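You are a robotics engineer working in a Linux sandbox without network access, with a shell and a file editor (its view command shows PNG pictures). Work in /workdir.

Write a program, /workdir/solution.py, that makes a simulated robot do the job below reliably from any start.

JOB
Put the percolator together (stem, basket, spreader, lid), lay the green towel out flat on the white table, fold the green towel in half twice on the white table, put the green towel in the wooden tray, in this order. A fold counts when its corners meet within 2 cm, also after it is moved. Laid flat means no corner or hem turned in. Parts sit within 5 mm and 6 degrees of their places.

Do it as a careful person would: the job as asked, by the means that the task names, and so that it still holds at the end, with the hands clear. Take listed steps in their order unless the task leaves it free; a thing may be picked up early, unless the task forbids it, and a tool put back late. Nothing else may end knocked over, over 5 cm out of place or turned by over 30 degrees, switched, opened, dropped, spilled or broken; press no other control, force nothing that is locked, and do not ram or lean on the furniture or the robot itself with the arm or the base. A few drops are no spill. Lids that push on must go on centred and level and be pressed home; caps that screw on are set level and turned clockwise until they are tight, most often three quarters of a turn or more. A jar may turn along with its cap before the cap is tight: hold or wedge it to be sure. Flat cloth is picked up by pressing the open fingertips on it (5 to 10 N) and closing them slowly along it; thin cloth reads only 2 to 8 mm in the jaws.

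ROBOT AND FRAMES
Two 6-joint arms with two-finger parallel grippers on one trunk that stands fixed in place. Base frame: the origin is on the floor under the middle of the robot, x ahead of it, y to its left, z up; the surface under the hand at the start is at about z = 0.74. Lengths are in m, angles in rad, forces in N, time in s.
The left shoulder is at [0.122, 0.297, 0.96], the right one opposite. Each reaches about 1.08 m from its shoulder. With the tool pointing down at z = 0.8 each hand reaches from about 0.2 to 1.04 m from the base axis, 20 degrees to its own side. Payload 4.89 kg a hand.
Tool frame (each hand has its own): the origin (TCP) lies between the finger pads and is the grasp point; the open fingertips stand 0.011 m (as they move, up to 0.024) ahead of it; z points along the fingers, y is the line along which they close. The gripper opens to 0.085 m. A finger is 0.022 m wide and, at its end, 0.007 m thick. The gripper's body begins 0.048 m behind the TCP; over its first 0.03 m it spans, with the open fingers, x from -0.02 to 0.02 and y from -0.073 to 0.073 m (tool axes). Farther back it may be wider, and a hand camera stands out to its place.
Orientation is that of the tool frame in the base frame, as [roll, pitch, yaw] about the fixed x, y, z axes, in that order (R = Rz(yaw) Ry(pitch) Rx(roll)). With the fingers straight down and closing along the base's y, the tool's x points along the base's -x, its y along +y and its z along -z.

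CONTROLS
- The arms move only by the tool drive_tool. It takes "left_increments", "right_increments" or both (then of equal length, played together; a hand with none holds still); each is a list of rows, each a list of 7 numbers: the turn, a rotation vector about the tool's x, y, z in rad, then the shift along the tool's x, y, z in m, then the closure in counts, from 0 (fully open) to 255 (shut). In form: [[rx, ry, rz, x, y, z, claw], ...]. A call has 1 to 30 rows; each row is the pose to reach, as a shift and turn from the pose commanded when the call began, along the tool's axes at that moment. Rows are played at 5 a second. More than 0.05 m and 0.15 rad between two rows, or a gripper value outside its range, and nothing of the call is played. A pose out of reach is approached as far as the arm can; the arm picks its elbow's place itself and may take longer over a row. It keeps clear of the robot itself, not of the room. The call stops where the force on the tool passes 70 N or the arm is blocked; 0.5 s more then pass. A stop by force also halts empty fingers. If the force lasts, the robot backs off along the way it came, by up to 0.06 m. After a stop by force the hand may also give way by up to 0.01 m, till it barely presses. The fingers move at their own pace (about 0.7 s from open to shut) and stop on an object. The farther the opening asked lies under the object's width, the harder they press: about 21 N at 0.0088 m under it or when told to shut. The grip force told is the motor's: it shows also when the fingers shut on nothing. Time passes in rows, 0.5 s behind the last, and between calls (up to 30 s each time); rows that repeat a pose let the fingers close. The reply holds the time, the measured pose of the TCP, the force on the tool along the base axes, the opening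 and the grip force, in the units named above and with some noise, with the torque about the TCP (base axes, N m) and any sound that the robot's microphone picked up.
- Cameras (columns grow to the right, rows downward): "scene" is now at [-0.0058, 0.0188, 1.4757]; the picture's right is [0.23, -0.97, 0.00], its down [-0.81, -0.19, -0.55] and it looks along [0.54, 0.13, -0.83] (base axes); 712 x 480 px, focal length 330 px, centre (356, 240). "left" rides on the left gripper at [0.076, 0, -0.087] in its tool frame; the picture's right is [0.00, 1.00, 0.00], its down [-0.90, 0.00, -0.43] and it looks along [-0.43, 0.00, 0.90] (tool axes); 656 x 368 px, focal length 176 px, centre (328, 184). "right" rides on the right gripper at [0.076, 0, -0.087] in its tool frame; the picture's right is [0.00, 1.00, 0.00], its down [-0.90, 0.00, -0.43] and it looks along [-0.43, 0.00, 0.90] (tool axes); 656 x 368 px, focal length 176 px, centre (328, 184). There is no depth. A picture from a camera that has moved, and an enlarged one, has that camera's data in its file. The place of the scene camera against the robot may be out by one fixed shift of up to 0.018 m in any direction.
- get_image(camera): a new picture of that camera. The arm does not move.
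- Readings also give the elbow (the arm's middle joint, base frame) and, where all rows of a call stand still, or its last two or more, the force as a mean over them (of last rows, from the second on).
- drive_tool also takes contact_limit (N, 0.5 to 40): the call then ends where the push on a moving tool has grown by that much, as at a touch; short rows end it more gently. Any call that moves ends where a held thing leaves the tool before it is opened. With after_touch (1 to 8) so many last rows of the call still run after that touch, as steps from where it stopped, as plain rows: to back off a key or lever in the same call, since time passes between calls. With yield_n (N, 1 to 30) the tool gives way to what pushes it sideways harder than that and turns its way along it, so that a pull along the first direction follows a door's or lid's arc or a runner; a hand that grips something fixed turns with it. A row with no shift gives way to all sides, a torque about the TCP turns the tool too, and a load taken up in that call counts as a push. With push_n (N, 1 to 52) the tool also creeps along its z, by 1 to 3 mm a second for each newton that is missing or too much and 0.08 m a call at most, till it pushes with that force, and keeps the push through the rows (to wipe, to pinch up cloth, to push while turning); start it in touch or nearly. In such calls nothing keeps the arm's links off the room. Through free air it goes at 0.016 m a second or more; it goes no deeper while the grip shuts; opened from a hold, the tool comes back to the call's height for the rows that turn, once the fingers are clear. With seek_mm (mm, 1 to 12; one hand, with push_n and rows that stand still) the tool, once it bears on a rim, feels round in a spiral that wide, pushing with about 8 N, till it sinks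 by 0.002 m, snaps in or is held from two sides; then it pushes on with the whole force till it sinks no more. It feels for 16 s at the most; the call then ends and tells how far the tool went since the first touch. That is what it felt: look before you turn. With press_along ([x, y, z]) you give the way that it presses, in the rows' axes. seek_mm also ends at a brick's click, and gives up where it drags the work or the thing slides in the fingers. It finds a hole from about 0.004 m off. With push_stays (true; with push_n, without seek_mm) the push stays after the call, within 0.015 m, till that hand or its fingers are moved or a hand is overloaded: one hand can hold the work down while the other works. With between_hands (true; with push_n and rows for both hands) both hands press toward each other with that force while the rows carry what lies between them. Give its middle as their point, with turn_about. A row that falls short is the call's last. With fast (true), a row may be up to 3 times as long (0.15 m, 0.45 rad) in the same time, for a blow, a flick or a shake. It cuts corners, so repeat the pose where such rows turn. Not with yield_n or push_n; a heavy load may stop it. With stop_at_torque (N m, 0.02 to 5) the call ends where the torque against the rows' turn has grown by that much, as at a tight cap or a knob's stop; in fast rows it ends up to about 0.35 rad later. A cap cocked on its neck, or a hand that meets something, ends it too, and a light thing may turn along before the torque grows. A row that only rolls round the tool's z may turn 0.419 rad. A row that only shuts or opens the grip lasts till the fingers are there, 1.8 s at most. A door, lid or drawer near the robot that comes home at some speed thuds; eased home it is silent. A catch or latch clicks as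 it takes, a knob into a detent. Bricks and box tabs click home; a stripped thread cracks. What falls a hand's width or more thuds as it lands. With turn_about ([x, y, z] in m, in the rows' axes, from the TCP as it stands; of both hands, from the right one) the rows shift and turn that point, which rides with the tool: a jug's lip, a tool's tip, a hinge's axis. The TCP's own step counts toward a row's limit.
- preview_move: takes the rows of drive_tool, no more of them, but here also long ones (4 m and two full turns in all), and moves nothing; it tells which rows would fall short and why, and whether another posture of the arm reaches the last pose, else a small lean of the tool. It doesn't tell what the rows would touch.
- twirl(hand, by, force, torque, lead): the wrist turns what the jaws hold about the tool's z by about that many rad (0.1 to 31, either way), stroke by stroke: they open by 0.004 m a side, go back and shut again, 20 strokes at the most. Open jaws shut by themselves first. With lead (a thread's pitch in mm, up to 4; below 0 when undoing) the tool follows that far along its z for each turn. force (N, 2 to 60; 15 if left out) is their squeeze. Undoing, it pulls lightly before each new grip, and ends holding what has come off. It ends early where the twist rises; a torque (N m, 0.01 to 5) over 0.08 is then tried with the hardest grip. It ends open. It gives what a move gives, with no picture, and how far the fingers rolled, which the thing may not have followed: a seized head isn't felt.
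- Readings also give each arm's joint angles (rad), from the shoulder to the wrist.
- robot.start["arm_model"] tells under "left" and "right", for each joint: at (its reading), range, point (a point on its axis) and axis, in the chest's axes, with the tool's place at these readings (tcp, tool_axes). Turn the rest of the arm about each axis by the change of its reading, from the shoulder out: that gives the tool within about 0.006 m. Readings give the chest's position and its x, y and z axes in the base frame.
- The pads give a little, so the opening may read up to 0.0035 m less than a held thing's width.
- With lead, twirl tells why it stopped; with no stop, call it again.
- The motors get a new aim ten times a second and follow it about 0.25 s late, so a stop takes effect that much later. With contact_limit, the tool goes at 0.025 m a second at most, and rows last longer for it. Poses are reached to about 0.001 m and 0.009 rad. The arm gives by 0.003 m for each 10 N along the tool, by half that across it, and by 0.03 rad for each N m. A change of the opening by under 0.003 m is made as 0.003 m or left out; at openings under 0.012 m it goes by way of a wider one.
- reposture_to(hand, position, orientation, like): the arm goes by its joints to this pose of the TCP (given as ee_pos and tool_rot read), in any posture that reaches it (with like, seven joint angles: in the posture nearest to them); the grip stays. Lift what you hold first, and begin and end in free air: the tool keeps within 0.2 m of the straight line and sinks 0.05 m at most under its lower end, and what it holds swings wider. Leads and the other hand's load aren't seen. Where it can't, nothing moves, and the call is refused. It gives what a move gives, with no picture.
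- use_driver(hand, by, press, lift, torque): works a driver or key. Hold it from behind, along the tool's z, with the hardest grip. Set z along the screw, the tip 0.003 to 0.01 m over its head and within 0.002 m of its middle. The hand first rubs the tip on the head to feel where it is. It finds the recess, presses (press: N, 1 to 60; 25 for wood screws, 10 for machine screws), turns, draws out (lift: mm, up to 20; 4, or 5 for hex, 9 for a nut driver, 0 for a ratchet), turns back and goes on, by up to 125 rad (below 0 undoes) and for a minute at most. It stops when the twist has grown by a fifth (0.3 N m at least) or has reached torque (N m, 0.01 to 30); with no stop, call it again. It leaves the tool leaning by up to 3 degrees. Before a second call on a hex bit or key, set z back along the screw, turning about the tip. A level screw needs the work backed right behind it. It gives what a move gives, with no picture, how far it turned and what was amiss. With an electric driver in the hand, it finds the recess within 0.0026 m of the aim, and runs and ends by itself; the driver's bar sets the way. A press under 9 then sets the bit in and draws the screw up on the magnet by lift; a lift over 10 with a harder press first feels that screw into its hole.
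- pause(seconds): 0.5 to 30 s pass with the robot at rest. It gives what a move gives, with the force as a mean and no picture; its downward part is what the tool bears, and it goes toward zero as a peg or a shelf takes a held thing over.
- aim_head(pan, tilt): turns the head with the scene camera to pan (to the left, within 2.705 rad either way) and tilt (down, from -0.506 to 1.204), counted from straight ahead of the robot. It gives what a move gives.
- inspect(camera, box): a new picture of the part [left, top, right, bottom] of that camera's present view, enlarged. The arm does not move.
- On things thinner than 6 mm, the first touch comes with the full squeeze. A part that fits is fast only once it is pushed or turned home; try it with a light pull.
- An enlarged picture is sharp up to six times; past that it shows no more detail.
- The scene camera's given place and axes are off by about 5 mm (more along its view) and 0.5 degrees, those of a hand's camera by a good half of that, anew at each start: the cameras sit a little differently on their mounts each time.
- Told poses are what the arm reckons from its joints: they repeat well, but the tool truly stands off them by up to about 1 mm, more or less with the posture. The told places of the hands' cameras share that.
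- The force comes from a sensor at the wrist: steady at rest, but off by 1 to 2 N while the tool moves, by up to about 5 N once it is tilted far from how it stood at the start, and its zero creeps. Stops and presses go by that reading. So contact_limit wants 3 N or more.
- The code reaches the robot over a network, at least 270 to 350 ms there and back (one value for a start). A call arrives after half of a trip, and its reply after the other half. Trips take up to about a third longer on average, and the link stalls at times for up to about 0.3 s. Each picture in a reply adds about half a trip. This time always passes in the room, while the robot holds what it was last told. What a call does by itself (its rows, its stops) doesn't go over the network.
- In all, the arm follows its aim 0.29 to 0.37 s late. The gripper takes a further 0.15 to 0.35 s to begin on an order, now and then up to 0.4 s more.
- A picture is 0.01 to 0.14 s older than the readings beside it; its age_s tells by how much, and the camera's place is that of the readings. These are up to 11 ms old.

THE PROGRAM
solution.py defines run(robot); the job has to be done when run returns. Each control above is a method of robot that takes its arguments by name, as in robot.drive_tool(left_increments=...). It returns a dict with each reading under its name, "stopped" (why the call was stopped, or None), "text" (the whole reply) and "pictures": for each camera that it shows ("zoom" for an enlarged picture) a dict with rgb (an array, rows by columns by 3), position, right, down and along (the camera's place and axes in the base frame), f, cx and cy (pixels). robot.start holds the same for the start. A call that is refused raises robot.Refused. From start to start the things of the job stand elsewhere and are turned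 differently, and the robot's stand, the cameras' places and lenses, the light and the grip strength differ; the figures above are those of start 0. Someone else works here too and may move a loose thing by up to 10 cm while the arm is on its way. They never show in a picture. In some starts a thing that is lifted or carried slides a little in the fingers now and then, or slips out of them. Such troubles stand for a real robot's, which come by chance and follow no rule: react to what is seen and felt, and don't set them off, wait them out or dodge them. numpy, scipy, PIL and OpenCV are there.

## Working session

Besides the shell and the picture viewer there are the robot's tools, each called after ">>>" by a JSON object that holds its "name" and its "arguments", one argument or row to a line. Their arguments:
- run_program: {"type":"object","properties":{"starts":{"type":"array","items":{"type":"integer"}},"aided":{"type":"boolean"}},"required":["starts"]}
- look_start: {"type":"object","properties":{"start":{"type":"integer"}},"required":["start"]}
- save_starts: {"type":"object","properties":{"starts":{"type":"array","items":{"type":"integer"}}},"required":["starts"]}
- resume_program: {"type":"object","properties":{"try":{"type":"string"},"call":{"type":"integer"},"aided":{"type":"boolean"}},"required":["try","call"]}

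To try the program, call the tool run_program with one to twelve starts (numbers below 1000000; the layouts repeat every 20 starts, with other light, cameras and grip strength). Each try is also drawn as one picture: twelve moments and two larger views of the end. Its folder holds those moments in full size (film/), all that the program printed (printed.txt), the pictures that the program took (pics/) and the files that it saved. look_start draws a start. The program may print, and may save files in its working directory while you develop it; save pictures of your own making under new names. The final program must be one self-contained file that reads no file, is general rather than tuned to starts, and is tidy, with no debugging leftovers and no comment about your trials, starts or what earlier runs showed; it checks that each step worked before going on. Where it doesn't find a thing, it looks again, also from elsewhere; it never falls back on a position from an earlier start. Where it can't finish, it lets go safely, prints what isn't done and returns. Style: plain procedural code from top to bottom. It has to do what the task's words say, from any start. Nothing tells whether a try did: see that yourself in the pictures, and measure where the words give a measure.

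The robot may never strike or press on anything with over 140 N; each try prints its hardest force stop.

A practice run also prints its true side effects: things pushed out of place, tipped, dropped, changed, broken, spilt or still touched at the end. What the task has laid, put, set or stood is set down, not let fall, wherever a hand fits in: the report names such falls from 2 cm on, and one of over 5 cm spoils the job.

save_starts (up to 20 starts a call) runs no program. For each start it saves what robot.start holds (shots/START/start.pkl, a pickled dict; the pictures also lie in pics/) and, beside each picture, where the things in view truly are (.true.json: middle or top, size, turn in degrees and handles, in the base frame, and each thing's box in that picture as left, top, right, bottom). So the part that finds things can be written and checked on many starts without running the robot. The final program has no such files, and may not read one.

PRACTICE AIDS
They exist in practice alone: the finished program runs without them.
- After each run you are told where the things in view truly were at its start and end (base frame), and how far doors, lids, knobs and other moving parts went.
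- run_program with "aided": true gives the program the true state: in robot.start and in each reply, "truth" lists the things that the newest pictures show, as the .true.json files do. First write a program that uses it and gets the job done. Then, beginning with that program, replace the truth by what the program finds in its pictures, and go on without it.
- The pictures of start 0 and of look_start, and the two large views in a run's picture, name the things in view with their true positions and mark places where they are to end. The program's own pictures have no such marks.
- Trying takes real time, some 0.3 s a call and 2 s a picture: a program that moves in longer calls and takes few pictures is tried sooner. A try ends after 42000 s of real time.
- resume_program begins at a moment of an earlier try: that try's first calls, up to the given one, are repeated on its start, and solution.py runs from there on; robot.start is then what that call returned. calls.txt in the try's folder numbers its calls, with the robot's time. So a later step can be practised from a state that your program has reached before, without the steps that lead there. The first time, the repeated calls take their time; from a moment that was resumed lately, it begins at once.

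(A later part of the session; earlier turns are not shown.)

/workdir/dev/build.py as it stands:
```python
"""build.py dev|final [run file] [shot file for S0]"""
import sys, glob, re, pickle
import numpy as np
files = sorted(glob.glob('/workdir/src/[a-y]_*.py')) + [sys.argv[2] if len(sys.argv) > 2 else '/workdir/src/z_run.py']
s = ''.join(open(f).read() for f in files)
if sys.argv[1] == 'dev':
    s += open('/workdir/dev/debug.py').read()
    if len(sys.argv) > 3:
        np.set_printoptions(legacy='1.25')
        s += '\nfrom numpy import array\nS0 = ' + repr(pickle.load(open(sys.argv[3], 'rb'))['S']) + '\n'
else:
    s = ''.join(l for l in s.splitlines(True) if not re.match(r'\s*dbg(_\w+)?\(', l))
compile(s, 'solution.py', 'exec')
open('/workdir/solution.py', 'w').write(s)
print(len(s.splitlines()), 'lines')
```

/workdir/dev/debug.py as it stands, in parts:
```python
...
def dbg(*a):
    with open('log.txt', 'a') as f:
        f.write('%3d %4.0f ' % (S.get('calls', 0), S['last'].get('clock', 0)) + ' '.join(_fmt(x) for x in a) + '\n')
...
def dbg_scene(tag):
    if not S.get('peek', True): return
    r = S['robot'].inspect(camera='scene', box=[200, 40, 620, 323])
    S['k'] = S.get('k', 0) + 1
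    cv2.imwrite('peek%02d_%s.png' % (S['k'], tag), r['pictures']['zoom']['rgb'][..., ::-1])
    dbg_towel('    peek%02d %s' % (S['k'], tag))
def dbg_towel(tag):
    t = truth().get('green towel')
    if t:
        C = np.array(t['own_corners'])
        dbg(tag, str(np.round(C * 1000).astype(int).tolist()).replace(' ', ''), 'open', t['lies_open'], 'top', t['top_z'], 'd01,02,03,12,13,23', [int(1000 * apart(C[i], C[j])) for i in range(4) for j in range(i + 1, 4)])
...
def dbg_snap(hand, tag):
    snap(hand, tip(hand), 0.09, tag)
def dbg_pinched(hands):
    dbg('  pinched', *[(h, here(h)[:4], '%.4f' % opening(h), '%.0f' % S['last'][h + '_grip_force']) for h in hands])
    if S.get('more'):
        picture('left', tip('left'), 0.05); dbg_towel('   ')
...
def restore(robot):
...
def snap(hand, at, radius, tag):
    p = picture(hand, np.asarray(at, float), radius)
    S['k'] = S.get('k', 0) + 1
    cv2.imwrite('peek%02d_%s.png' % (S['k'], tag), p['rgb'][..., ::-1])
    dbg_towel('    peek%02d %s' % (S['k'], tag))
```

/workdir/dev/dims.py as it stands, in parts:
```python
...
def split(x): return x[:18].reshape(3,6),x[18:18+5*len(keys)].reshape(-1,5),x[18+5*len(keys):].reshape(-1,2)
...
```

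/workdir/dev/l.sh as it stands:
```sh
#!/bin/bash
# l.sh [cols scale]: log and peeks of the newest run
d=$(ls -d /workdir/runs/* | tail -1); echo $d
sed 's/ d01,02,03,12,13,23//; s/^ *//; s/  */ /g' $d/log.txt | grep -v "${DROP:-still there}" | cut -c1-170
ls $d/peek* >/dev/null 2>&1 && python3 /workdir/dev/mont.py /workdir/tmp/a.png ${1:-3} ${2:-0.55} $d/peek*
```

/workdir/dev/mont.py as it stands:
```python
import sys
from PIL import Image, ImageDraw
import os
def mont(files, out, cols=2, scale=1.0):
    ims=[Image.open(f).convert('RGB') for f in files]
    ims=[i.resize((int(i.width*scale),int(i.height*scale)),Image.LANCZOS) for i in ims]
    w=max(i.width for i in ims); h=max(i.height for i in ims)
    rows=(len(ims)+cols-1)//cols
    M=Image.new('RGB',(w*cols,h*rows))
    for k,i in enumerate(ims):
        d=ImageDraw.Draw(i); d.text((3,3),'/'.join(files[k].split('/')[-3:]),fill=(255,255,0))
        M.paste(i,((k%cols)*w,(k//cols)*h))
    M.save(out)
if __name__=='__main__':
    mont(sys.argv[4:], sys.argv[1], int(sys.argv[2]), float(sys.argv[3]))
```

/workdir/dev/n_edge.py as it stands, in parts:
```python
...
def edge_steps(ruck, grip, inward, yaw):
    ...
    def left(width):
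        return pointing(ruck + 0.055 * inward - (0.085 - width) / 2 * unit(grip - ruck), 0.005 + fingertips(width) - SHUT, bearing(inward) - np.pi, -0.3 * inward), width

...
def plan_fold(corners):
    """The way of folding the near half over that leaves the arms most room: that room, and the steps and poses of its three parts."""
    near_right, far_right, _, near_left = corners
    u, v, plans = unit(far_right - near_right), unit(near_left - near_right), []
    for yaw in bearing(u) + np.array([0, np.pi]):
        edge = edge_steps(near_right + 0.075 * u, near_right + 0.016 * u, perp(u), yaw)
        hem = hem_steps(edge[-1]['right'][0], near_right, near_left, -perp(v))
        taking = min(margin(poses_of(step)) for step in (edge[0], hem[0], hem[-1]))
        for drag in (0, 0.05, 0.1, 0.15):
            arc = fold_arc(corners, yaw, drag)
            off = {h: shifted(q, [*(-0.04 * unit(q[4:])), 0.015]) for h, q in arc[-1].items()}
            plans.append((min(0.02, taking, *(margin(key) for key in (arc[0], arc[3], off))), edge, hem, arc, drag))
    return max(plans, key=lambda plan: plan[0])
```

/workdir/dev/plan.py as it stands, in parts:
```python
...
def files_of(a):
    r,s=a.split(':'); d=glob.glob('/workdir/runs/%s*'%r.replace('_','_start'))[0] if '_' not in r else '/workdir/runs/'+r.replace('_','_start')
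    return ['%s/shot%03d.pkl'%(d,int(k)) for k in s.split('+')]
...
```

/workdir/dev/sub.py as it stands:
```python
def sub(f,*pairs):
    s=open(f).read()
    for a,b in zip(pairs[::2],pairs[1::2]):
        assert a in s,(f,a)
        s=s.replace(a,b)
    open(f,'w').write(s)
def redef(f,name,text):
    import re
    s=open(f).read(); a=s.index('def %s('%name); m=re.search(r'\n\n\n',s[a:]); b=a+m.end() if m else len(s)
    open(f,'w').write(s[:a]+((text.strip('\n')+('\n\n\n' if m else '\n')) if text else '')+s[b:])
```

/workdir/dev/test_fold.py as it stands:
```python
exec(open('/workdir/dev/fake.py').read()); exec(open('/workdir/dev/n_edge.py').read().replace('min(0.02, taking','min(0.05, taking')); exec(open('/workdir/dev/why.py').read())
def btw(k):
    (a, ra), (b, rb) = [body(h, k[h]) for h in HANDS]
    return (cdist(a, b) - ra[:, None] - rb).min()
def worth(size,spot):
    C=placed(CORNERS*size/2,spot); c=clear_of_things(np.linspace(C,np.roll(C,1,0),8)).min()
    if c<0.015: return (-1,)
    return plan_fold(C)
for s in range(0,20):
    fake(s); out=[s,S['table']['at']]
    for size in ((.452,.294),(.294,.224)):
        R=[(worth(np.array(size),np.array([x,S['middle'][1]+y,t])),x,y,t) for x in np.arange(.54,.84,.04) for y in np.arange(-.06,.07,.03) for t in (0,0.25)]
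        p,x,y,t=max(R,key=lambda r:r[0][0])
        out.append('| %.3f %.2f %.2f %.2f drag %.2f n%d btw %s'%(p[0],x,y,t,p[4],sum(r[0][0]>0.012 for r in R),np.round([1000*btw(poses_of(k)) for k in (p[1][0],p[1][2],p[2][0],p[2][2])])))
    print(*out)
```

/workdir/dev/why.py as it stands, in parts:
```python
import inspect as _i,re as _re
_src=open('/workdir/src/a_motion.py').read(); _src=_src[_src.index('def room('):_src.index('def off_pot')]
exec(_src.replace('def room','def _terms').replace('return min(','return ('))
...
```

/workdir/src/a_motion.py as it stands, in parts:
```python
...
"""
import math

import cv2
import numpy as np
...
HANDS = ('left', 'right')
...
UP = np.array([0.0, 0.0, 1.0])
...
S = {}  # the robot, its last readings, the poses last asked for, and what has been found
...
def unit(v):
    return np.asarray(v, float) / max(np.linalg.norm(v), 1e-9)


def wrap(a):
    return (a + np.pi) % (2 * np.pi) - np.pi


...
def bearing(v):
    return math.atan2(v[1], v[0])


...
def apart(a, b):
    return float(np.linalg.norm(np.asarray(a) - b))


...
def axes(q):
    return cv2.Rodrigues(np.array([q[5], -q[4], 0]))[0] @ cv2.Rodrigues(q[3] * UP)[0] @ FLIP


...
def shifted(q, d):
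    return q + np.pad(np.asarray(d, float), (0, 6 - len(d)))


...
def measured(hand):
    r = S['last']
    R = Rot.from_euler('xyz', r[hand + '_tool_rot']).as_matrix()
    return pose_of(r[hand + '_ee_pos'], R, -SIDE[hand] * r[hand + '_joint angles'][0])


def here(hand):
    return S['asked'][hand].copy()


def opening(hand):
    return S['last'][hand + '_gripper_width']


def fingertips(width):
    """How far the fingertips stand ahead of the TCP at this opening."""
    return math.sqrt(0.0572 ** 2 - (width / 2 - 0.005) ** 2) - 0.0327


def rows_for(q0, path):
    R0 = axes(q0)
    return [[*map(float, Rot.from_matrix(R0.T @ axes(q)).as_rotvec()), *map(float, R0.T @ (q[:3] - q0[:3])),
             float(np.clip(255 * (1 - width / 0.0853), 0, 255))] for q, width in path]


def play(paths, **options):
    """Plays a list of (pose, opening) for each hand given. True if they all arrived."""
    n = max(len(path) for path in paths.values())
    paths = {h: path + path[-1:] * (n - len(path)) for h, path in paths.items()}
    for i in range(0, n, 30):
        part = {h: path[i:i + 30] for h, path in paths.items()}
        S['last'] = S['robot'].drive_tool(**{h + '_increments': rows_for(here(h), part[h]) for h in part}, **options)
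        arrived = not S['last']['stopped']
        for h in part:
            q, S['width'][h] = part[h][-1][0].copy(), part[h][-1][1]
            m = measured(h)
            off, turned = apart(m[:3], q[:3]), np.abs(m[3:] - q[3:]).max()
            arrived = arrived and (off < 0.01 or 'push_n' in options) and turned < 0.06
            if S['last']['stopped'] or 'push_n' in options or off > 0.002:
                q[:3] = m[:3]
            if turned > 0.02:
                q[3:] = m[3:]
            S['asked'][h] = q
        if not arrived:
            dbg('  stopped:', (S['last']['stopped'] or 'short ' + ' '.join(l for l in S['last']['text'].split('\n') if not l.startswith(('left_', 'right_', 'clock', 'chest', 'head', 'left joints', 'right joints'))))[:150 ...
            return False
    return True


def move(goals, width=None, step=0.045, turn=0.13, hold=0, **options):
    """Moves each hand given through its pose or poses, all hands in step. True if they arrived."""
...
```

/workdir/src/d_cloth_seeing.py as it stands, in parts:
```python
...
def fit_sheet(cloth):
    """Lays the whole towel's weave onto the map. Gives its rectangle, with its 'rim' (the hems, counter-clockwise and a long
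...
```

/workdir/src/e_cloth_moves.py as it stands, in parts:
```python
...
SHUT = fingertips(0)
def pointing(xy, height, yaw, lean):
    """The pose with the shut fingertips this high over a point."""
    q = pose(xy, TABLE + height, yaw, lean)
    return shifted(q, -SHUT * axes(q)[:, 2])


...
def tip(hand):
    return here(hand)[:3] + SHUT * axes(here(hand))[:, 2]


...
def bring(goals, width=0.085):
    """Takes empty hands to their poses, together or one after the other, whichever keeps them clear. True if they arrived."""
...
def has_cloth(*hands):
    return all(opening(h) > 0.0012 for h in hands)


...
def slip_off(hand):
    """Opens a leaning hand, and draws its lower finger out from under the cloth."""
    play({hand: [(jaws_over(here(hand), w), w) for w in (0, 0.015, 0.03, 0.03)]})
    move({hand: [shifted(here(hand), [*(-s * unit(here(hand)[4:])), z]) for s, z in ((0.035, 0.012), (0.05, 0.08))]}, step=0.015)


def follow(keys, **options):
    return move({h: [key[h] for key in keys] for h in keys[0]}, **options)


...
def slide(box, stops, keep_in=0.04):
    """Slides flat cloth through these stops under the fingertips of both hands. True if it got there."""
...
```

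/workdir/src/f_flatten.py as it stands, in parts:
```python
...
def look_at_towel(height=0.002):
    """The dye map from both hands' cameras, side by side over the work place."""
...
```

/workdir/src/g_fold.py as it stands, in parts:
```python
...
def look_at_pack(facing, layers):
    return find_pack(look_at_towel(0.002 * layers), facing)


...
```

```bash
cd /workdir && cat > dev/r6_run.py <<'EOF'


def play_steps(steps, hands=HANDS, **options):
    """Goes slowly through steps that give each hand's pose and opening. True if the hands arrived."""
    now, paths = {h: (here(h), S['width'][h]) for h in hands}, {h: [] for h in hands}
    for step in steps:
        n = math.ceil(max(max(apart(step[h][0][:3], q[:3]) / 0.02, abs(step[h][1] - w) / 0.007, 4) for h, (q, w) in now.items()))
        for h, (q, w) in now.items():
            paths[h] += [(q + t * (step[h][0] - q), w + t * (step[h][1] - w)) for t in np.arange(1, n + 1) / n]
        now = {h: step[h] for h in hands}
    return play({h: path + path[-1:] for h, path in paths.items()}, **options)


def take_edge(steps):
    bring({'left': shifted(steps[0]['left'][0], 0.08 * UP), 'right': shifted(steps[0]['right'][0], 0.08 * UP)})
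    play_steps([steps[0]])
    move({'left': here('left')}, hold=4, push_n=6)
    sunk = here('left') - steps[0]['left'][0]
    pressed = [{'left': (step['left'][0] + sunk, step['left'][1])} for step in steps]
    play_steps(pressed[1:2], ['left'], push_n=6)
    dbg('rucked', sunk, opening('left'), S['last']['left_force'])
    snap('right', tip('left'), 0.1, 'ruck')
    play_steps(steps[2:3], ['right'])
    dbg('in', S['last']['right_force'])
    snap('right', tip('left'), 0.1, 'in')
    play_steps(pressed[3:4], ['left'], push_n=6)
    snap('right', tip('left'), 0.1, 'open')
    play_steps(steps[4:], ['right'])
    dbg_pinched(['right'])
    dbg_snap('right', 'shut')
    return has_cloth('right')


def run(robot):
    restore(robot)
    sheet = fit_sheet(look_at_towel())
    slide(sheet, [[0.74, S['middle'][1], sheet['turn'] - wrap(2 * sheet['turn']) / 2]], 0.045)
    sheet = fit_sheet(look_at_towel())
    dbg_towel('flat')
    C = sheet['rim'][:, 0]
    C = np.roll(C, -np.argmin(C.sum(1)), 0)
    worth, edge, hem, arc, drag = plan_fold(C)
    dbg(C.ravel(), worth, drag)
    if take_edge(edge):
        move({'left': [shifted(here('left'), [0, 0.02, 0.07]), shifted(hem[0]['left'][0], [-0.01, 0.02, 0.05])]}, step=0.03)
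        play_steps(hem[:3])
        dbg_snap('left', 'under')
        play_steps(hem[3:])
        dbg_pinched(HANDS)
        dbg_snap('left', 'shut')
        follow(arc[:1], step=0.02, hold=1)
        dbg_scene('drawn')
        follow(arc[1:4], step=0.02, hold=1)
        dbg_scene('up')
        follow(arc[4:], step=0.02, hold=1)
        dbg_snap('left', 'down')
        dbg_snap('right', 'down')
        for h in HANDS:
            slip_off(h)
        look_at_pack(np.pi, 2)
        dbg_scene('folded')
EOF
cat dev/n_edge.py dev/r6_run.py > dev/r6.py && python3 dev/build.py dev dev/r6.py runs/047_start31/shot027.pkl
```

```text
1936 lines
```

>>> {"name": "resume_program", "arguments": {
  "try": "050_start31",
  "call": 139,
  "aided": true
}}

```text
start 31: the program ran to its end; ended at 359 s after 26 calls; force stops 0; side effects: green towel is still touched; picture: runs/082_start31/film.png
truly, at the start (base frame, m): pump stem middle [0.588, 0.564, 0.811], turned 146.0 degrees; coffee basket middle [0.442, 0.565, 0.769], turned -5.0 degrees; spreader disc middle [0.322, 0.584, 0.755], turned 170.0 degrees; percolator lid middle [0.329, 0.338, 0.767], turned 93.0 degrees; green towel middle [0.491, 0.155, 0.757], its own corners [[0.467, 0.282, 0.741], [0.403, 0.184, 0.741], [0.571, 0.094, 0.741], [0.537, 0.273, 0.741]], 31% lying open; white table top [0.625, 0.045, 0.74], turned -90.0 degrees; linen tray top [0.472, -0.373, 0.745], turned -104.0 degrees; percolator pot middle [0.495, 0.385, 0.814], turned -90.0 degrees; draining board middle [0.425, 0.445, 0.744], turned -90.0 degrees
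truly, at the end (base frame, m): pump stem middle [0.588, 0.564, 0.811], turned 146.0 degrees; coffee basket middle [0.442, 0.565, 0.769], turned -5.0 degrees; spreader disc middle [0.322, 0.584, 0.755], turned 170.0 degrees; percolator lid middle [0.329, 0.338, 0.767], turned 93.0 degrees; green towel middle [0.734, 0.047, 0.742], its own corners [[0.955, -0.105, 0.743], [0.515, -0.09, 0.742], [0.507, 0.195, 0.741], [0.959, 0.187, 0.741]], 99% lying open; white table top [0.625, 0.045, 0.74], turned -90.0 degrees; wooden tray middle [0.472, -0.373, 0.754], turned -104.0 degrees; percolator pot middle [0.495, 0.385, 0.814], turned -90.0 degrees
```

```bash
cd /workdir && dev/l.sh 3 0.75
```

```text
/workdir/runs/082_start31
6 313 sheet c1: 2 z 3 b0.06 h0.05 s 5 | c0: 1 z 3 b0.02 h0.13 s16 | c3: 4 z 1 b0.26 h0.13 s 7 | c2: 3 z 1 b0.01 h0.03 s15 | 0.980 0.750
6 313 slide -0.160 [0.5285 0.0425 0.0611] (0.740 0.049 0.000) hands [0.6723 0.1127 0.7653 0.0306] [ 0.3847 -0.0276 0.7653 0.0306]
15 334 sheet c3: 8 z 1 b0.60 h0.27 s 2 | c2: 2 z 1 b0.00 h0.01 s10 | c1: 2 z 3 b0.00 h0.04 s 6 | c0: 2 z 3 b0.03 h0.93 s10 | 1.000 0.749
15 334 flat [[954,-106,743],[502,-89,743],[510,204,741],[961,187,741]] open 1.000 top 0.749 (452 541 293 293 535 451)
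15 334 [ 0.5042 -0.088 0.9566 -0.1069 0.9687 0.1836 0.5121 0.2024] 0.020 0.150
19 349 rucked [ 0.0008 -0.0007 0.0006 0. 0. 0. ] 0.046 (-1.800 0.000 11.100)
20 349 peek01 ruck [[955,-105,743],[530,-80,741],[505,186,741],[959,187,741]] open 0.940 top 0.763 (425 535 292 267 505 454)
21 352 in (-1.100 1.400 0.800)
22 352 peek02 in [[955,-105,743],[531,-81,743],[505,186,741],[959,187,741]] open 0.940 top 0.768 (424 535 292 268 504 454)
24 355 peek03 open [[955,-105,743],[521,-92,745],[507,195,741],[959,187,741]] open 0.980 top 0.761 (434 539 292 287 519 452)
25 358 pinched (right [ 0.5204 -0.0841 0.7644 -0.0417] 0.0000 19)
26 358 peek04 shut [[955,-105,743],[515,-90,742],[507,195,741],[959,187,741]] open 0.990 top 0.762 (440 539 292 285 523 452)
26 358 real time 98
```

View /workdir/tmp/a.png

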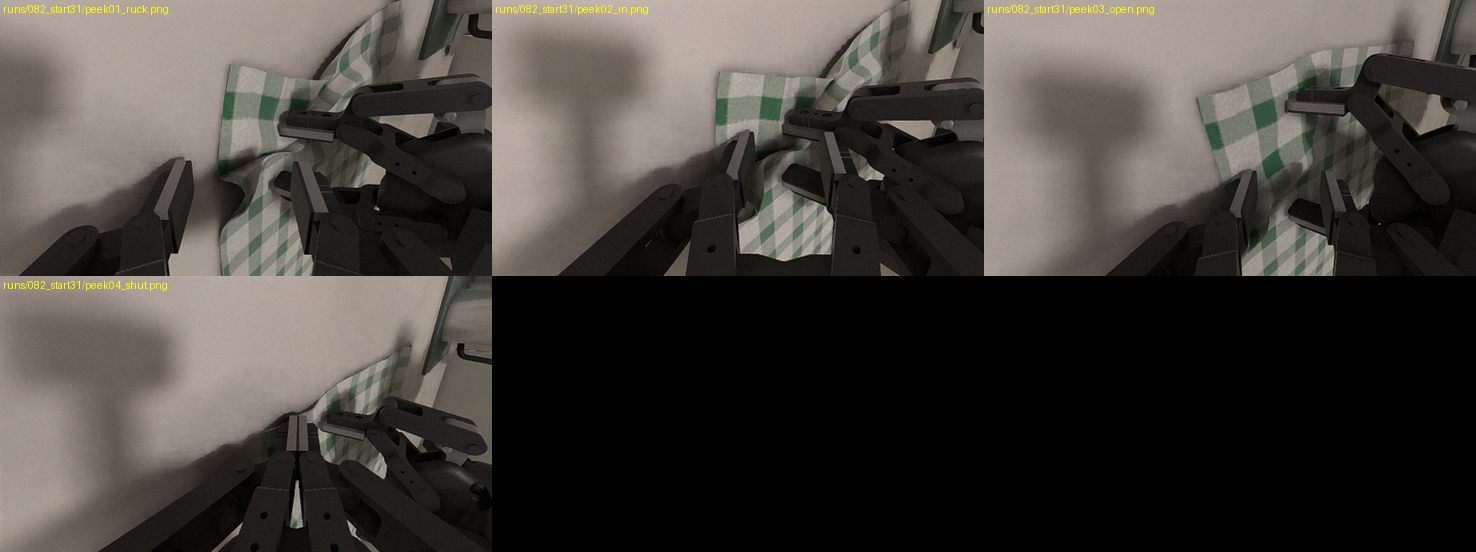

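```bash
cd /workdir && python3 - <<'EOF'
import cv2,numpy as np
ims=[cv2.resize(cv2.imread('runs/082_start31/'+f)[60:368,170:500],None,fx=1.5,fy=1.5,interpolation=cv2.INTER_CUBIC) for f in ('peek01_ruck.png','peek02_in.png','peek03_open.png')]
cv2.imwrite('tmp/a.png',np.clip(np.hstack(ims)*1.3,0,255).astype(np.uint8))
EOF
```

```text
(no output)
```

View /workdir/tmp/a.png

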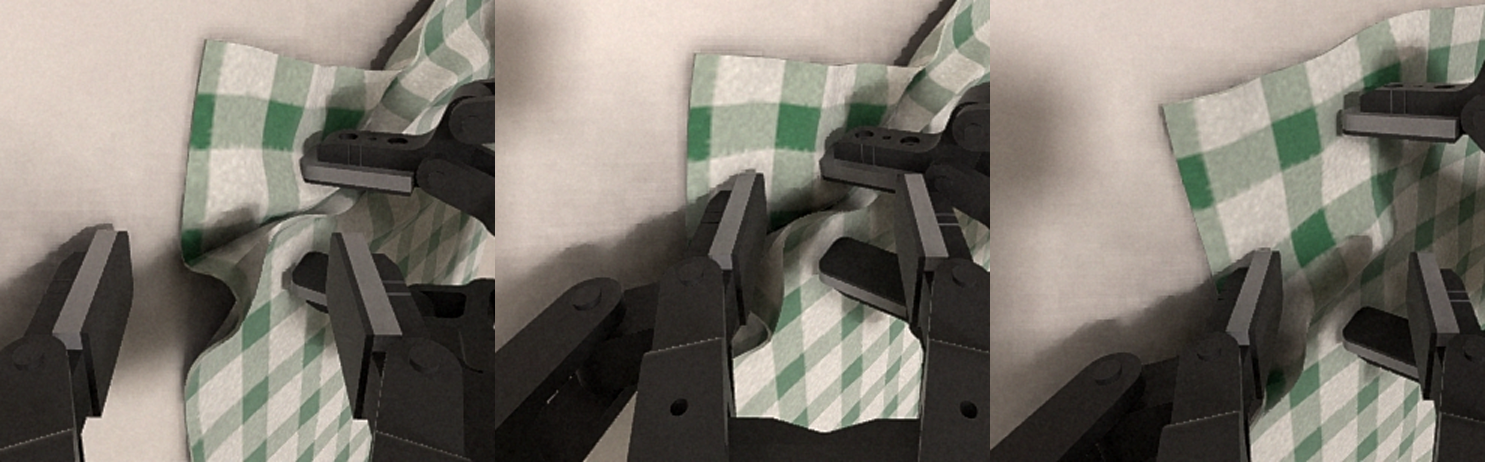

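```bash
cd /workdir && python3 - <<'EOF'
import sys; sys.path.insert(0,'dev')
from sub import *
sub('dev/n_edge.py','ruck + 0.055 * inward - (0.085 - width) / 2 * unit(grip - ruck)','ruck + 0.055 * inward + (width - 0.045) / 2 * unit(grip - ruck)','near_right + 0.075 * u','near_right + 0.095 * u')
sub('dev/r6_run.py',"return has_cloth('right')","return True")
EOF
cat dev/n_edge.py dev/r6_run.py > dev/r6.py && python3 dev/build.py dev dev/r6.py runs/047_start31/shot027.pkl
```

```text
1936 lines
```

>>> {"name": "resume_program", "arguments": {
  "try": "050_start31",
  "call": 139,
  "aided": true
}}

```text
start 31: the program ran to its end; ended at 404 s after 47 calls; force stops 0; side effects: none; picture: runs/083_start31/film.png
truly, at the start (base frame, m): pump stem middle [0.588, 0.564, 0.811], turned 146.0 degrees; coffee basket middle [0.442, 0.565, 0.769], turned -5.0 degrees; spreader disc middle [0.322, 0.584, 0.755], turned 170.0 degrees; percolator lid middle [0.329, 0.338, 0.767], turned 93.0 degrees; green towel middle [0.491, 0.155, 0.757], its own corners [[0.467, 0.282, 0.741], [0.403, 0.184, 0.741], [0.571, 0.094, 0.741], [0.537, 0.273, 0.741]], 31% lying open; white table top [0.625, 0.045, 0.74], turned -90.0 degrees; linen tray top [0.472, -0.373, 0.745], turned -104.0 degrees; percolator pot middle [0.495, 0.385, 0.814], turned -90.0 degrees; draining board middle [0.425, 0.445, 0.744], turned -90.0 degrees
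truly, at the end (base frame, m): pump stem middle [0.588, 0.564, 0.811], turned 146.0 degrees; coffee basket middle [0.442, 0.565, 0.769], turned -5.0 degrees; spreader disc middle [0.322, 0.584, 0.755], turned 170.0 degrees; percolator lid middle [0.329, 0.338, 0.767], turned 93.0 degrees; green towel middle [0.691, 0.108, 0.744], its own corners [[0.843, -0.033, 0.743], [0.569, 0.143, 0.741], [0.81, 0.214, 0.749], [0.816, 0.257, 0.741]], 56% lying open; white table top [0.625, 0.045, 0.74], turned -90.0 degrees; linen tray top [0.472, -0.373, 0.745], turned -104.0 degrees; percolator pot middle [0.495, 0.385, 0.814], turned -90.0 degrees; wooden tray middle [0.472, -0.373, 0.754], turned -104.0 degrees; draining board middle [0.425, 0.445, 0.744], turned -90.0 degrees
```

```bash
cd /workdir && dev/l.sh 4 0.6
```

```text
/workdir/runs/083_start31
6 313 sheet c1: 2 z 3 b0.04 h0.05 s 5 | c0: 1 z 3 b0.03 h0.12 s16 | c3: 4 z 1 b0.20 h0.10 s 7 | c2: 3 z 1 b0.01 h0.03 s15 | 0.980 0.750
6 313 slide -0.160 [0.5284 0.0426 0.0603] (0.740 0.049 0.000) hands [0.6723 0.1126 0.7653 0.0301] [ 0.3846 -0.0275 0.7653 0.0301]
15 334 sheet c3: 8 z 1 b0.58 h0.27 s 2 | c2: 3 z 1 b0.00 h0.00 s10 | c1: 2 z 3 b0.00 h0.03 s12 | c0: 3 z 3 b0.03 h0.95 s10 | 0.990 0.749
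15 334 flat [[956,-106,743],[510,-93,743],[510,199,741],[962,187,741]] open 0.990 top 0.749 (446 540 293 292 531 452)
15 334 [ 0.5129 -0.0921 0.9588 -0.1072 0.9691 0.1833 0.5131 0.198 ] 0.020 0.150
19 348 rucked [-0.0007 0.0002 0.0002 0. 0. 0. ] 0.044 (-1.700 -0.100 8.100)
20 348 peek01 ruck [[957,-106,743],[536,-85,742],[506,182,741],[961,187,741]] open 0.940 top 0.762 (421 535 293 268 504 455)
21 351 stopped: stopped in row 1 (left hand): the held thing left the tool; the commanded pose is now the measured one 0.034 0.006
21 351 in (-1.400 1.200 0.700)
22 351 peek02 in [[957,-106,743],[536,-85,742],[506,182,741],[961,187,741]] open 0.940 top 0.762 (421 535 293 268 504 455)
24 354 peek03 open [[957,-106,743],[516,-95,743],[508,190,741],[961,187,741]] open 0.980 top 0.752 (441 537 293 285 526 453)
25 357 pinched (right [ 0.529 -0.0881 0.7644 -0.0338] 0.0000 19)
26 357 peek04 shut [[957,-105,743],[513,-92,742],[508,191,741],[961,187,741]] open 0.980 top 0.752 (444 537 292 283 527 453)
29 365 peek05 under [[957,-105,743],[517,-87,743],[508,191,741],[961,187,741]] open 0.960 top 0.754 (440 537 292 278 521 453)
30 371 pinched (left [ 0.5187 0.1779 0.7644 -1.5718] 0.0017 26) (right [ 0.529 -0.0911 0.7764 -0.0338] 0.0000 19)
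31 371 peek06 shut [[955,-107,743],[501,-60,743],[527,223,743],[961,187,741]] open 0.960 top 0.755 (456 540 294 284 522 435)
33 374 peek07 drawn [[843,-33,743],[390,-59,743],[371,225,765],[816,257,741]] open 0.980 top 0.773 (453 538 291 285 530 446)
35 380 peek08 up [[843,-33,743],[539,138,743],[594,215,946],[816,257,741]] open 0.590 top 0.954 (348 405 291 223 301 305)
37 384 peek09 down [[843,-33,743],[569,143,741],[805,215,755],[816,257,741]] open 0.550 top 0.762 (325 251 291 247 272 45)
38 384 peek10 down [[843,-33,743],[569,143,741],[806,215,755],[816,257,741]] open 0.550 top 0.762 (325 251 291 248 272 45)
46 402 pack #14 [290. 291. 268. 229.] fill 0.994
46 402 truth [[843,-33,743],[569,143,741],[810,214,749],[816,257,741]] open 0.560 top 0.762 (325 249 291 251 272 44)
47 402 peek11 folded [[843,-33,743],[569,143,741],[810,214,749],[816,257,741]] open 0.560 top 0.762 (325 249 291 251 272 44)
47 402 real time 194
```

View /workdir/tmp/a.png

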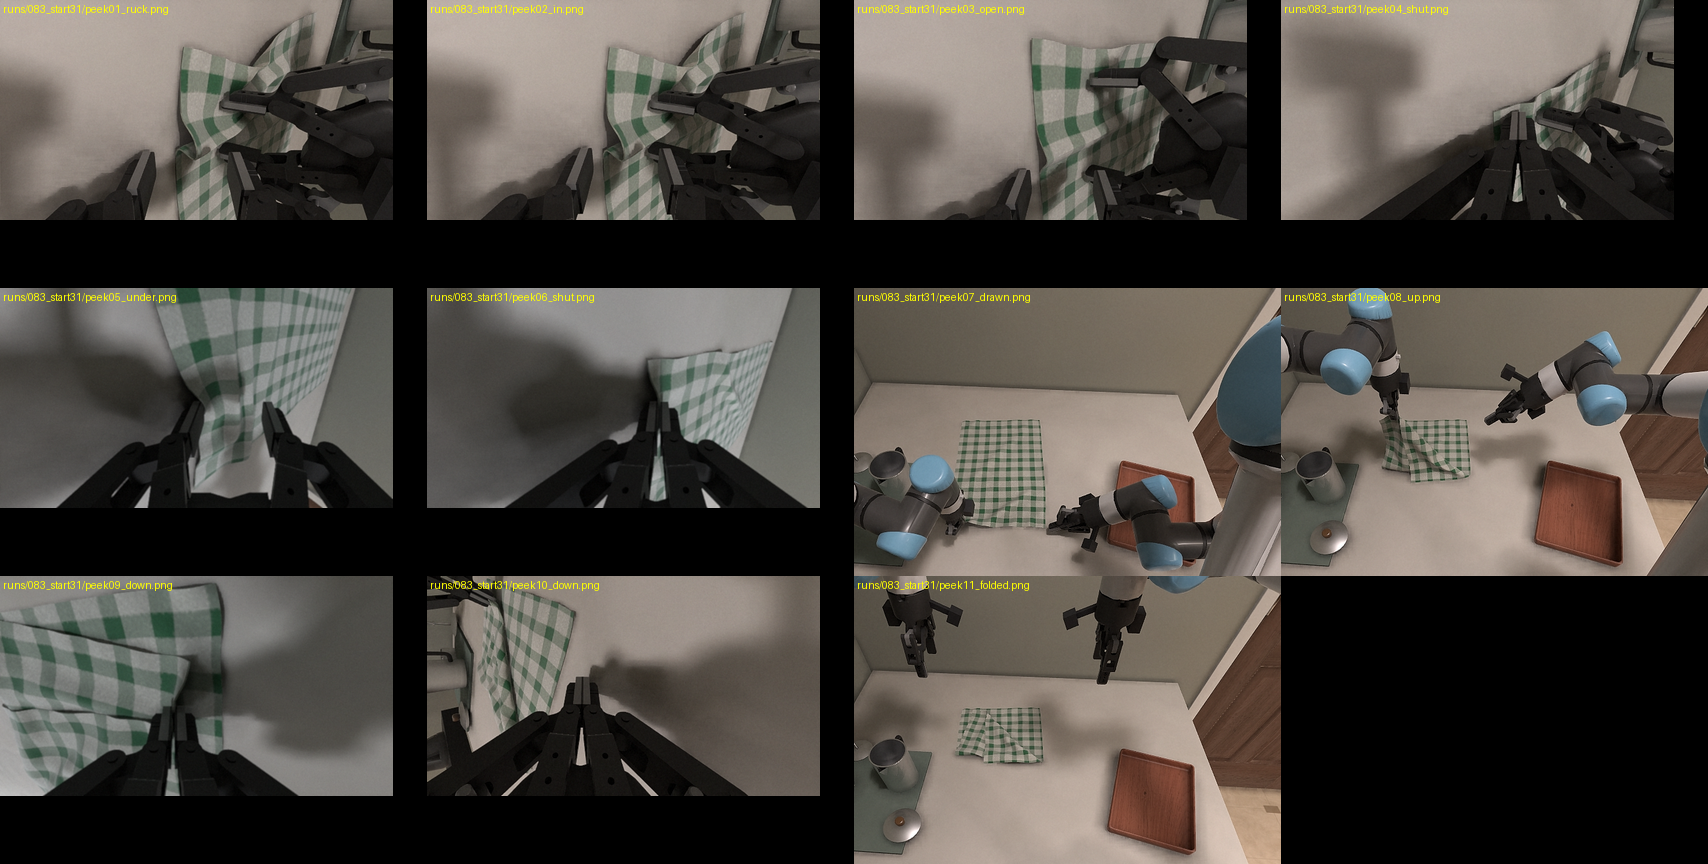

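```bash
cd /workdir && grep -h "left the tool" runs/0[678]*/log.txt | sed 's/^ *[0-9]* *[0-9]* *//; s/row [0-9]*/row N/; s/ [0-9.]* [0-9.]*$//' | sort | uniq -c; python3 - <<'EOF'
import sys; sys.path.insert(0,'dev')
from sub import *
redef('src/a_motion.py','play','''
def play(paths, again=3, **options):
    """Plays a list of (pose, opening) for each hand given. True if they all arrived."""
    n = max(len(path) for path in paths.values())
    paths = {h: path + path[-1:] * (n - len(path)) for h, path in paths.items()}
    for i in range(0, n, 30):
        part = {h: path[i:i + 30] for h, path in paths.items()}
        S['last'] = S['robot'].drive_tool(**{h + '_increments': rows_for(here(h), part[h]) for h in part}, **options)
        arrived = not S['last']['stopped']
        for h in part:
            q, S['width'][h] = part[h][-1][0].copy(), part[h][-1][1]
            m = measured(h)
            off, turned = apart(m[:3], q[:3]), np.abs(m[3:] - q[3:]).max()
            arrived = arrived and (off < 0.01 or 'push_n' in options) and turned < 0.06
            if S['last']['stopped'] or 'push_n' in options or off > 0.002:
                q[:3] = m[:3]
            if turned > 0.02:
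                q[3:] = m[3:]
            S['asked'][h] = q
        if not arrived:
            dbg('  stopped:', (S['last']['stopped'] or 'short ' + ' '.join(l for l in S['last']['text'].split('\\n') if not l.startswith(('left_', 'right_', 'clock', 'chest', 'head', 'left joints', 'right joints'))))[:150], off, turned)
            lost = re.search(r'row (\\d+) \\((left|right) hand\\).* left the tool', S['last']['stopped'] or '')
            if lost and again and S.get('assembled') and has_cloth(lost[2]):  # cloth has only settled in the jaws
                return play({h: path[i + int(lost[1]) - 1:] for h, path in paths.items()}, again - 1, **options)
            return False
    return True
''')
sub('src/a_motion.py','import math\n','import math\nimport re\n')
sub('dev/n_edge.py','ruck + 0.055 * inward','ruck + 0.018 * inward','near_right + 0.095 * u','near_right + 0.075 * u','0.005 + fingertips(width) - SHUT, bearing(inward) - np.pi, -0.3 * inward), width','0.01, bearing(inward) - np.pi, -0.7 * inward), width')
sub('dev/n_edge.py','        return pointing(ruck','        q = pointing(ruck','-0.7 * inward), width','-0.7 * inward)\n        return shifted(q, (SHUT - fingertips(width)) * axes(q)[:, 2]), width')
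EOF
sed -i 's/for s in range(0,20)/for s in (0,3,8,11,18)/' dev/test_fold.py; python3 dev/test_fold.py
cat dev/n_edge.py dev/r6_run.py > dev/r6.py && python3 dev/build.py dev dev/r6.py runs/047_start31/shot027.pkl
```

```text
      9 stopped: stopped in row N (left hand): the held thing left the tool; the commanded pose is now the measured one
      1 stopped: stopped in row N (right hand): the held thing left the tool; the commanded pose is now the measured one
0 [0.675 0.145] | 0.005 0.70 0.03 0.25 drag 0.10 n0 btw [ 13. -26.  54.  13.] | 0.005 0.62 -0.03 0.25 drag 0.00 n0 btw [ 13. -26.  54.  13.]
3 [0.775 0.195] | 0.005 0.74 0.03 0.25 drag 0.15 n0 btw [ 13. -26.  54.  13.] | 0.005 0.62 0.00 0.25 drag 0.00 n0 btw [ 13. -26.  54.  13.]
8 [0.825 0.195] | 0.005 0.74 0.03 0.25 drag 0.15 n0 btw [ 13. -26.  54.  13.] | 0.005 0.62 -0.03 0.25 drag 0.00 n0 btw [ 13. -26.  54.  13.]
11 [0.625 0.045] | 0.005 0.70 0.03 0.25 drag 0.05 n0 btw [ 13. -26.  54.  13.] | 0.005 0.62 -0.03 0.25 drag 0.00 n0 btw [ 13. -26.  54.  13.]
18 [ 0.725 -0.005] | 0.005 0.70 0.06 0.25 drag 0.05 n0 btw [ 13. -26.  54.  13.] | 0.005 0.62 0.00 0.25 drag 0.00 n0 btw [ 13. -26.  54.  13.]
1941 lines
```

>>> {"name": "resume_program", "arguments": {
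  "try": "050_start31",
  "call": 139,
  "aided": true
}}

```text
start 31: the program ran to its end; ended at 404 s after 46 calls; force stops 0; side effects: none; picture: runs/084_start31/film.png
truly, at the start (base frame, m): pump stem middle [0.588, 0.564, 0.811], turned 146.0 degrees; coffee basket middle [0.442, 0.565, 0.769], turned -5.0 degrees; spreader disc middle [0.322, 0.584, 0.755], turned 170.0 degrees; percolator lid middle [0.329, 0.338, 0.767], turned 93.0 degrees; green towel middle [0.491, 0.155, 0.757], its own corners [[0.467, 0.282, 0.741], [0.403, 0.184, 0.741], [0.571, 0.094, 0.741], [0.537, 0.273, 0.741]], 31% lying open; white table top [0.625, 0.045, 0.74], turned -90.0 degrees; linen tray top [0.472, -0.373, 0.745], turned -104.0 degrees; percolator pot middle [0.495, 0.385, 0.814], turned -90.0 degrees; draining board middle [0.425, 0.445, 0.744], turned -90.0 degrees
truly, at the end (base frame, m): pump stem middle [0.588, 0.564, 0.811], turned 146.0 degrees; coffee basket middle [0.442, 0.565, 0.769], turned -5.0 degrees; spreader disc middle [0.322, 0.584, 0.755], turned 170.0 degrees; percolator lid middle [0.329, 0.338, 0.767], turned 93.0 degrees; green towel middle [0.697, 0.118, 0.746], its own corners [[0.785, -0.069, 0.743], [0.661, 0.184, 0.747], [0.733, 0.224, 0.743], [0.837, 0.218, 0.741]], 49% lying open; white table top [0.625, 0.045, 0.74], turned -90.0 degrees; linen tray top [0.472, -0.373, 0.745], turned -104.0 degrees; percolator pot middle [0.495, 0.385, 0.814], turned -90.0 degrees; wooden tray middle [0.472, -0.373, 0.754], turned -104.0 degrees; draining board middle [0.425, 0.445, 0.744], turned -90.0 degrees
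```

```bash
cd /workdir && dev/l.sh 4 0.6
```

```text
/workdir/runs/084_start31
6 313 sheet c1: 2 z 3 b0.04 h0.05 s 5 | c0: 1 z 3 b0.03 h0.12 s16 | c3: 4 z 1 b0.20 h0.10 s 7 | c2: 3 z 1 b0.01 h0.03 s15 | 0.980 0.750
6 313 slide -0.160 [0.5284 0.0426 0.0603] (0.740 0.049 0.000) hands [0.6723 0.1126 0.7653 0.0302] [ 0.3846 -0.0275 0.7653 0.0302]
15 334 sheet c3: 8 z 1 b0.58 h0.27 s 2 | c2: 3 z 1 b0.00 h0.00 s11 | c1: 2 z 3 b0.00 h0.03 s13 | c0: 3 z 3 b0.03 h0.94 s 9 | 0.990 0.749
15 334 flat [[956,-106,743],[511,-93,743],[510,199,741],[962,187,741]] open 0.990 top 0.749 (445 540 293 292 530 452)
15 334 [ 0.513 -0.0922 0.9587 -0.1073 0.9695 0.1835 0.5129 0.1977] 0.005 0.150
19 349 rucked [ 0.0022 -0.002 -0.0017 0. 0. 0. ] 0.044 (-4.300 -0.900 12.500)
20 349 peek01 ruck [[958,-105,743],[552,-99,742],[507,189,741],[961,187,741]] open 0.960 top 0.772 (406 538 292 291 499 454)
21 352 in (-0.700 1.000 0.600)
22 352 peek02 in [[958,-105,743],[566,-92,754],[507,189,741],[961,187,741]] open 0.950 top 0.769 (392 538 292 287 483 454)
24 355 peek03 open [[958,-105,743],[525,-91,743],[509,192,741],[961,187,741]] open 0.970 top 0.759 (433 538 292 283 517 452)
25 358 pinched (right [ 0.5339 -0.0879 0.7667 -0.0337] 0.0000 18)
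26 358 peek04 shut [[952,-110,743],[515,-92,743],[509,197,741],[960,183,741]] open 0.990 top 0.751 (437 538 293 289 523 451)
29 366 peek05 under [[952,-110,743],[508,-81,743],[508,194,741],[960,183,741]] open 0.970 top 0.756 (444 538 293 275 523 452)
30 372 pinched (left [ 0.5185 0.1777 0.7644 -1.5702] 0.0021 26) (right [ 0.5292 -0.0912 0.7764 -0.0337] 0.0000 19)
31 372 peek06 shut [[904,-118,743],[480,35,745],[543,285,741],[971,168,741]] open 0.950 top 0.758 (450 541 293 257 508 443)
33 376 peek07 drawn [[785,-69,743],[344,35,745],[391,303,741],[837,219,741]] open 0.980 top 0.772 (453 541 292 272 526 453)
35 381 peek08 up [[786,-69,743],[609,189,805],[639,248,855],[837,218,741]] open 0.550 top 0.954 (318 366 291 82 238 230)
37 386 peek09 down [[785,-69,743],[661,185,747],[733,224,743],[837,219,741]] open 0.490 top 0.793 (282 297 292 81 179 104)
38 386 peek10 down [[785,-69,743],[661,185,747],[733,224,743],[837,219,741]] open 0.490 top 0.793 (282 297 292 81 179 104)
45 402 pack #14 [296. 293. 207. 228.] fill 0.991
45 402 truth [[785,-69,743],[661,184,747],[733,224,743],[837,218,741]] open 0.490 top 0.793 (281 297 291 82 179 104)
46 402 peek11 folded [[785,-69,743],[661,184,747],[733,224,743],[837,218,741]] open 0.490 top 0.793 (281 297 291 82 179 104)
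46 402 real time 224
```

View /workdir/tmp/a.png

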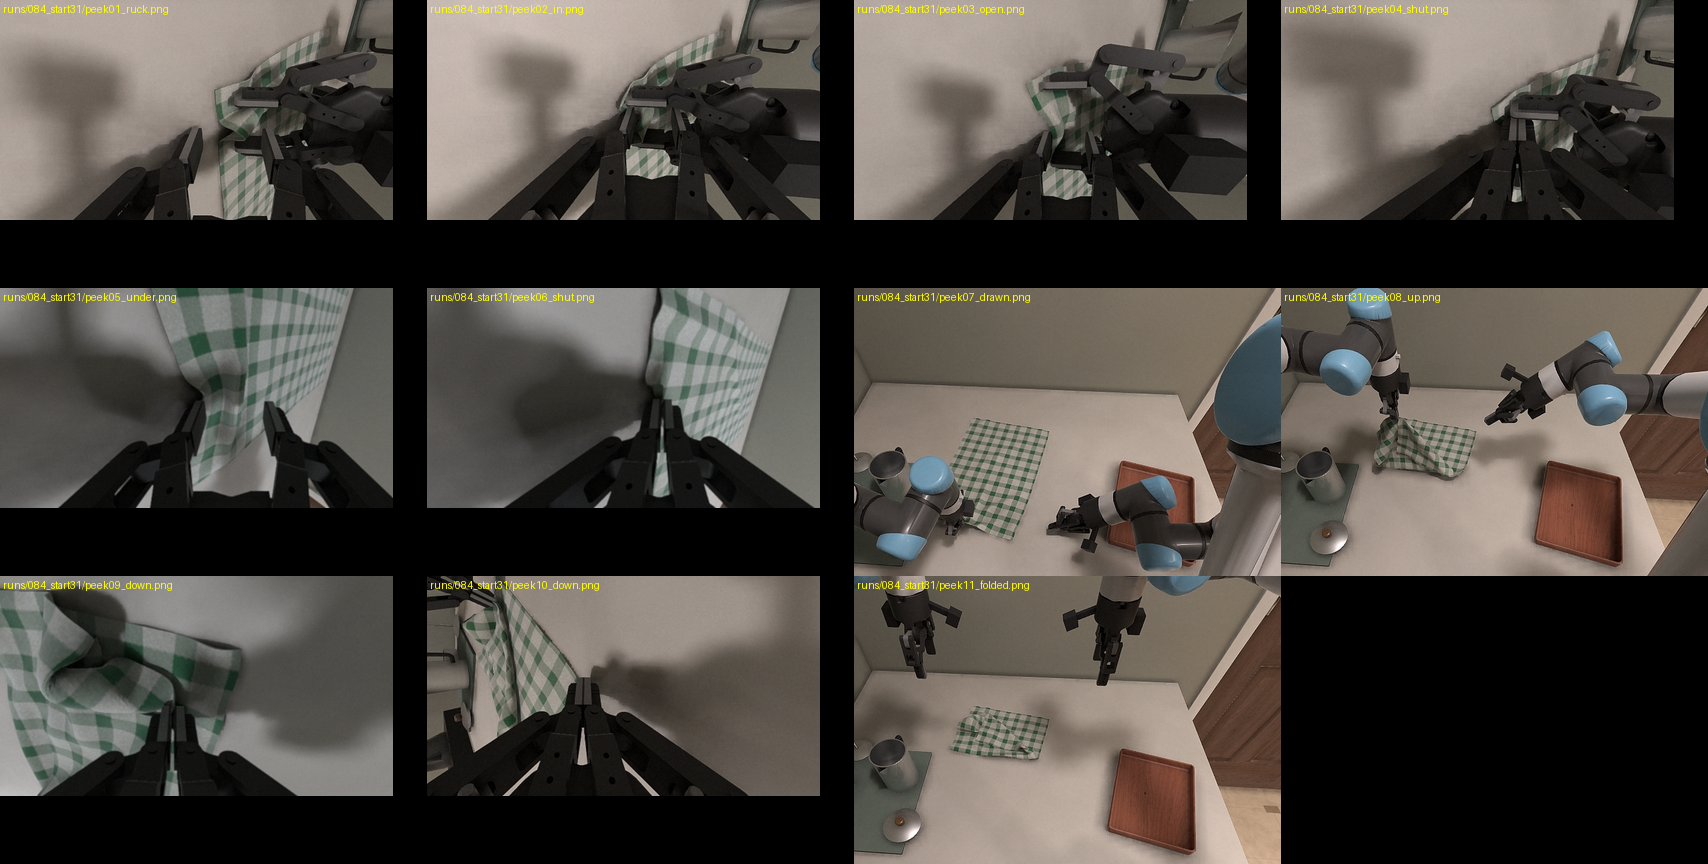

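```bash
cd /workdir && cat > dev/big.py <<'EOF'
"""big.py run cols scale n n n : enlarged middles of peeks"""
import cv2,numpy as np,sys,glob
d=sorted(glob.glob('/workdir/runs/%s*'%sys.argv[1]))[-1]; cols=int(sys.argv[2]); s=float(sys.argv[3])
ims=[]
for n in sys.argv[4:]:
    f=glob.glob(d+'/peek%02d_*'%int(n))[0]
    im=np.clip(cv2.resize(cv2.imread(f)[30:330,160:500],None,fx=s,fy=s,interpolation=cv2.INTER_CUBIC)**0.8*3.6,0,255).astype(np.uint8)
    cv2.putText(im,f.split('/')[-1][4:-4],(4,14),0,0.5,(0,255,255)); ims.append(im)
while len(ims)%cols: ims.append(0*ims[0])
cv2.imwrite('/workdir/tmp/a.png',np.vstack([np.hstack(ims[i:i+cols]) for i in range(0,len(ims),cols)]))
EOF
python3 dev/big.py 084 4 1.2 1 2 3 5
```

```text
(no output)
```

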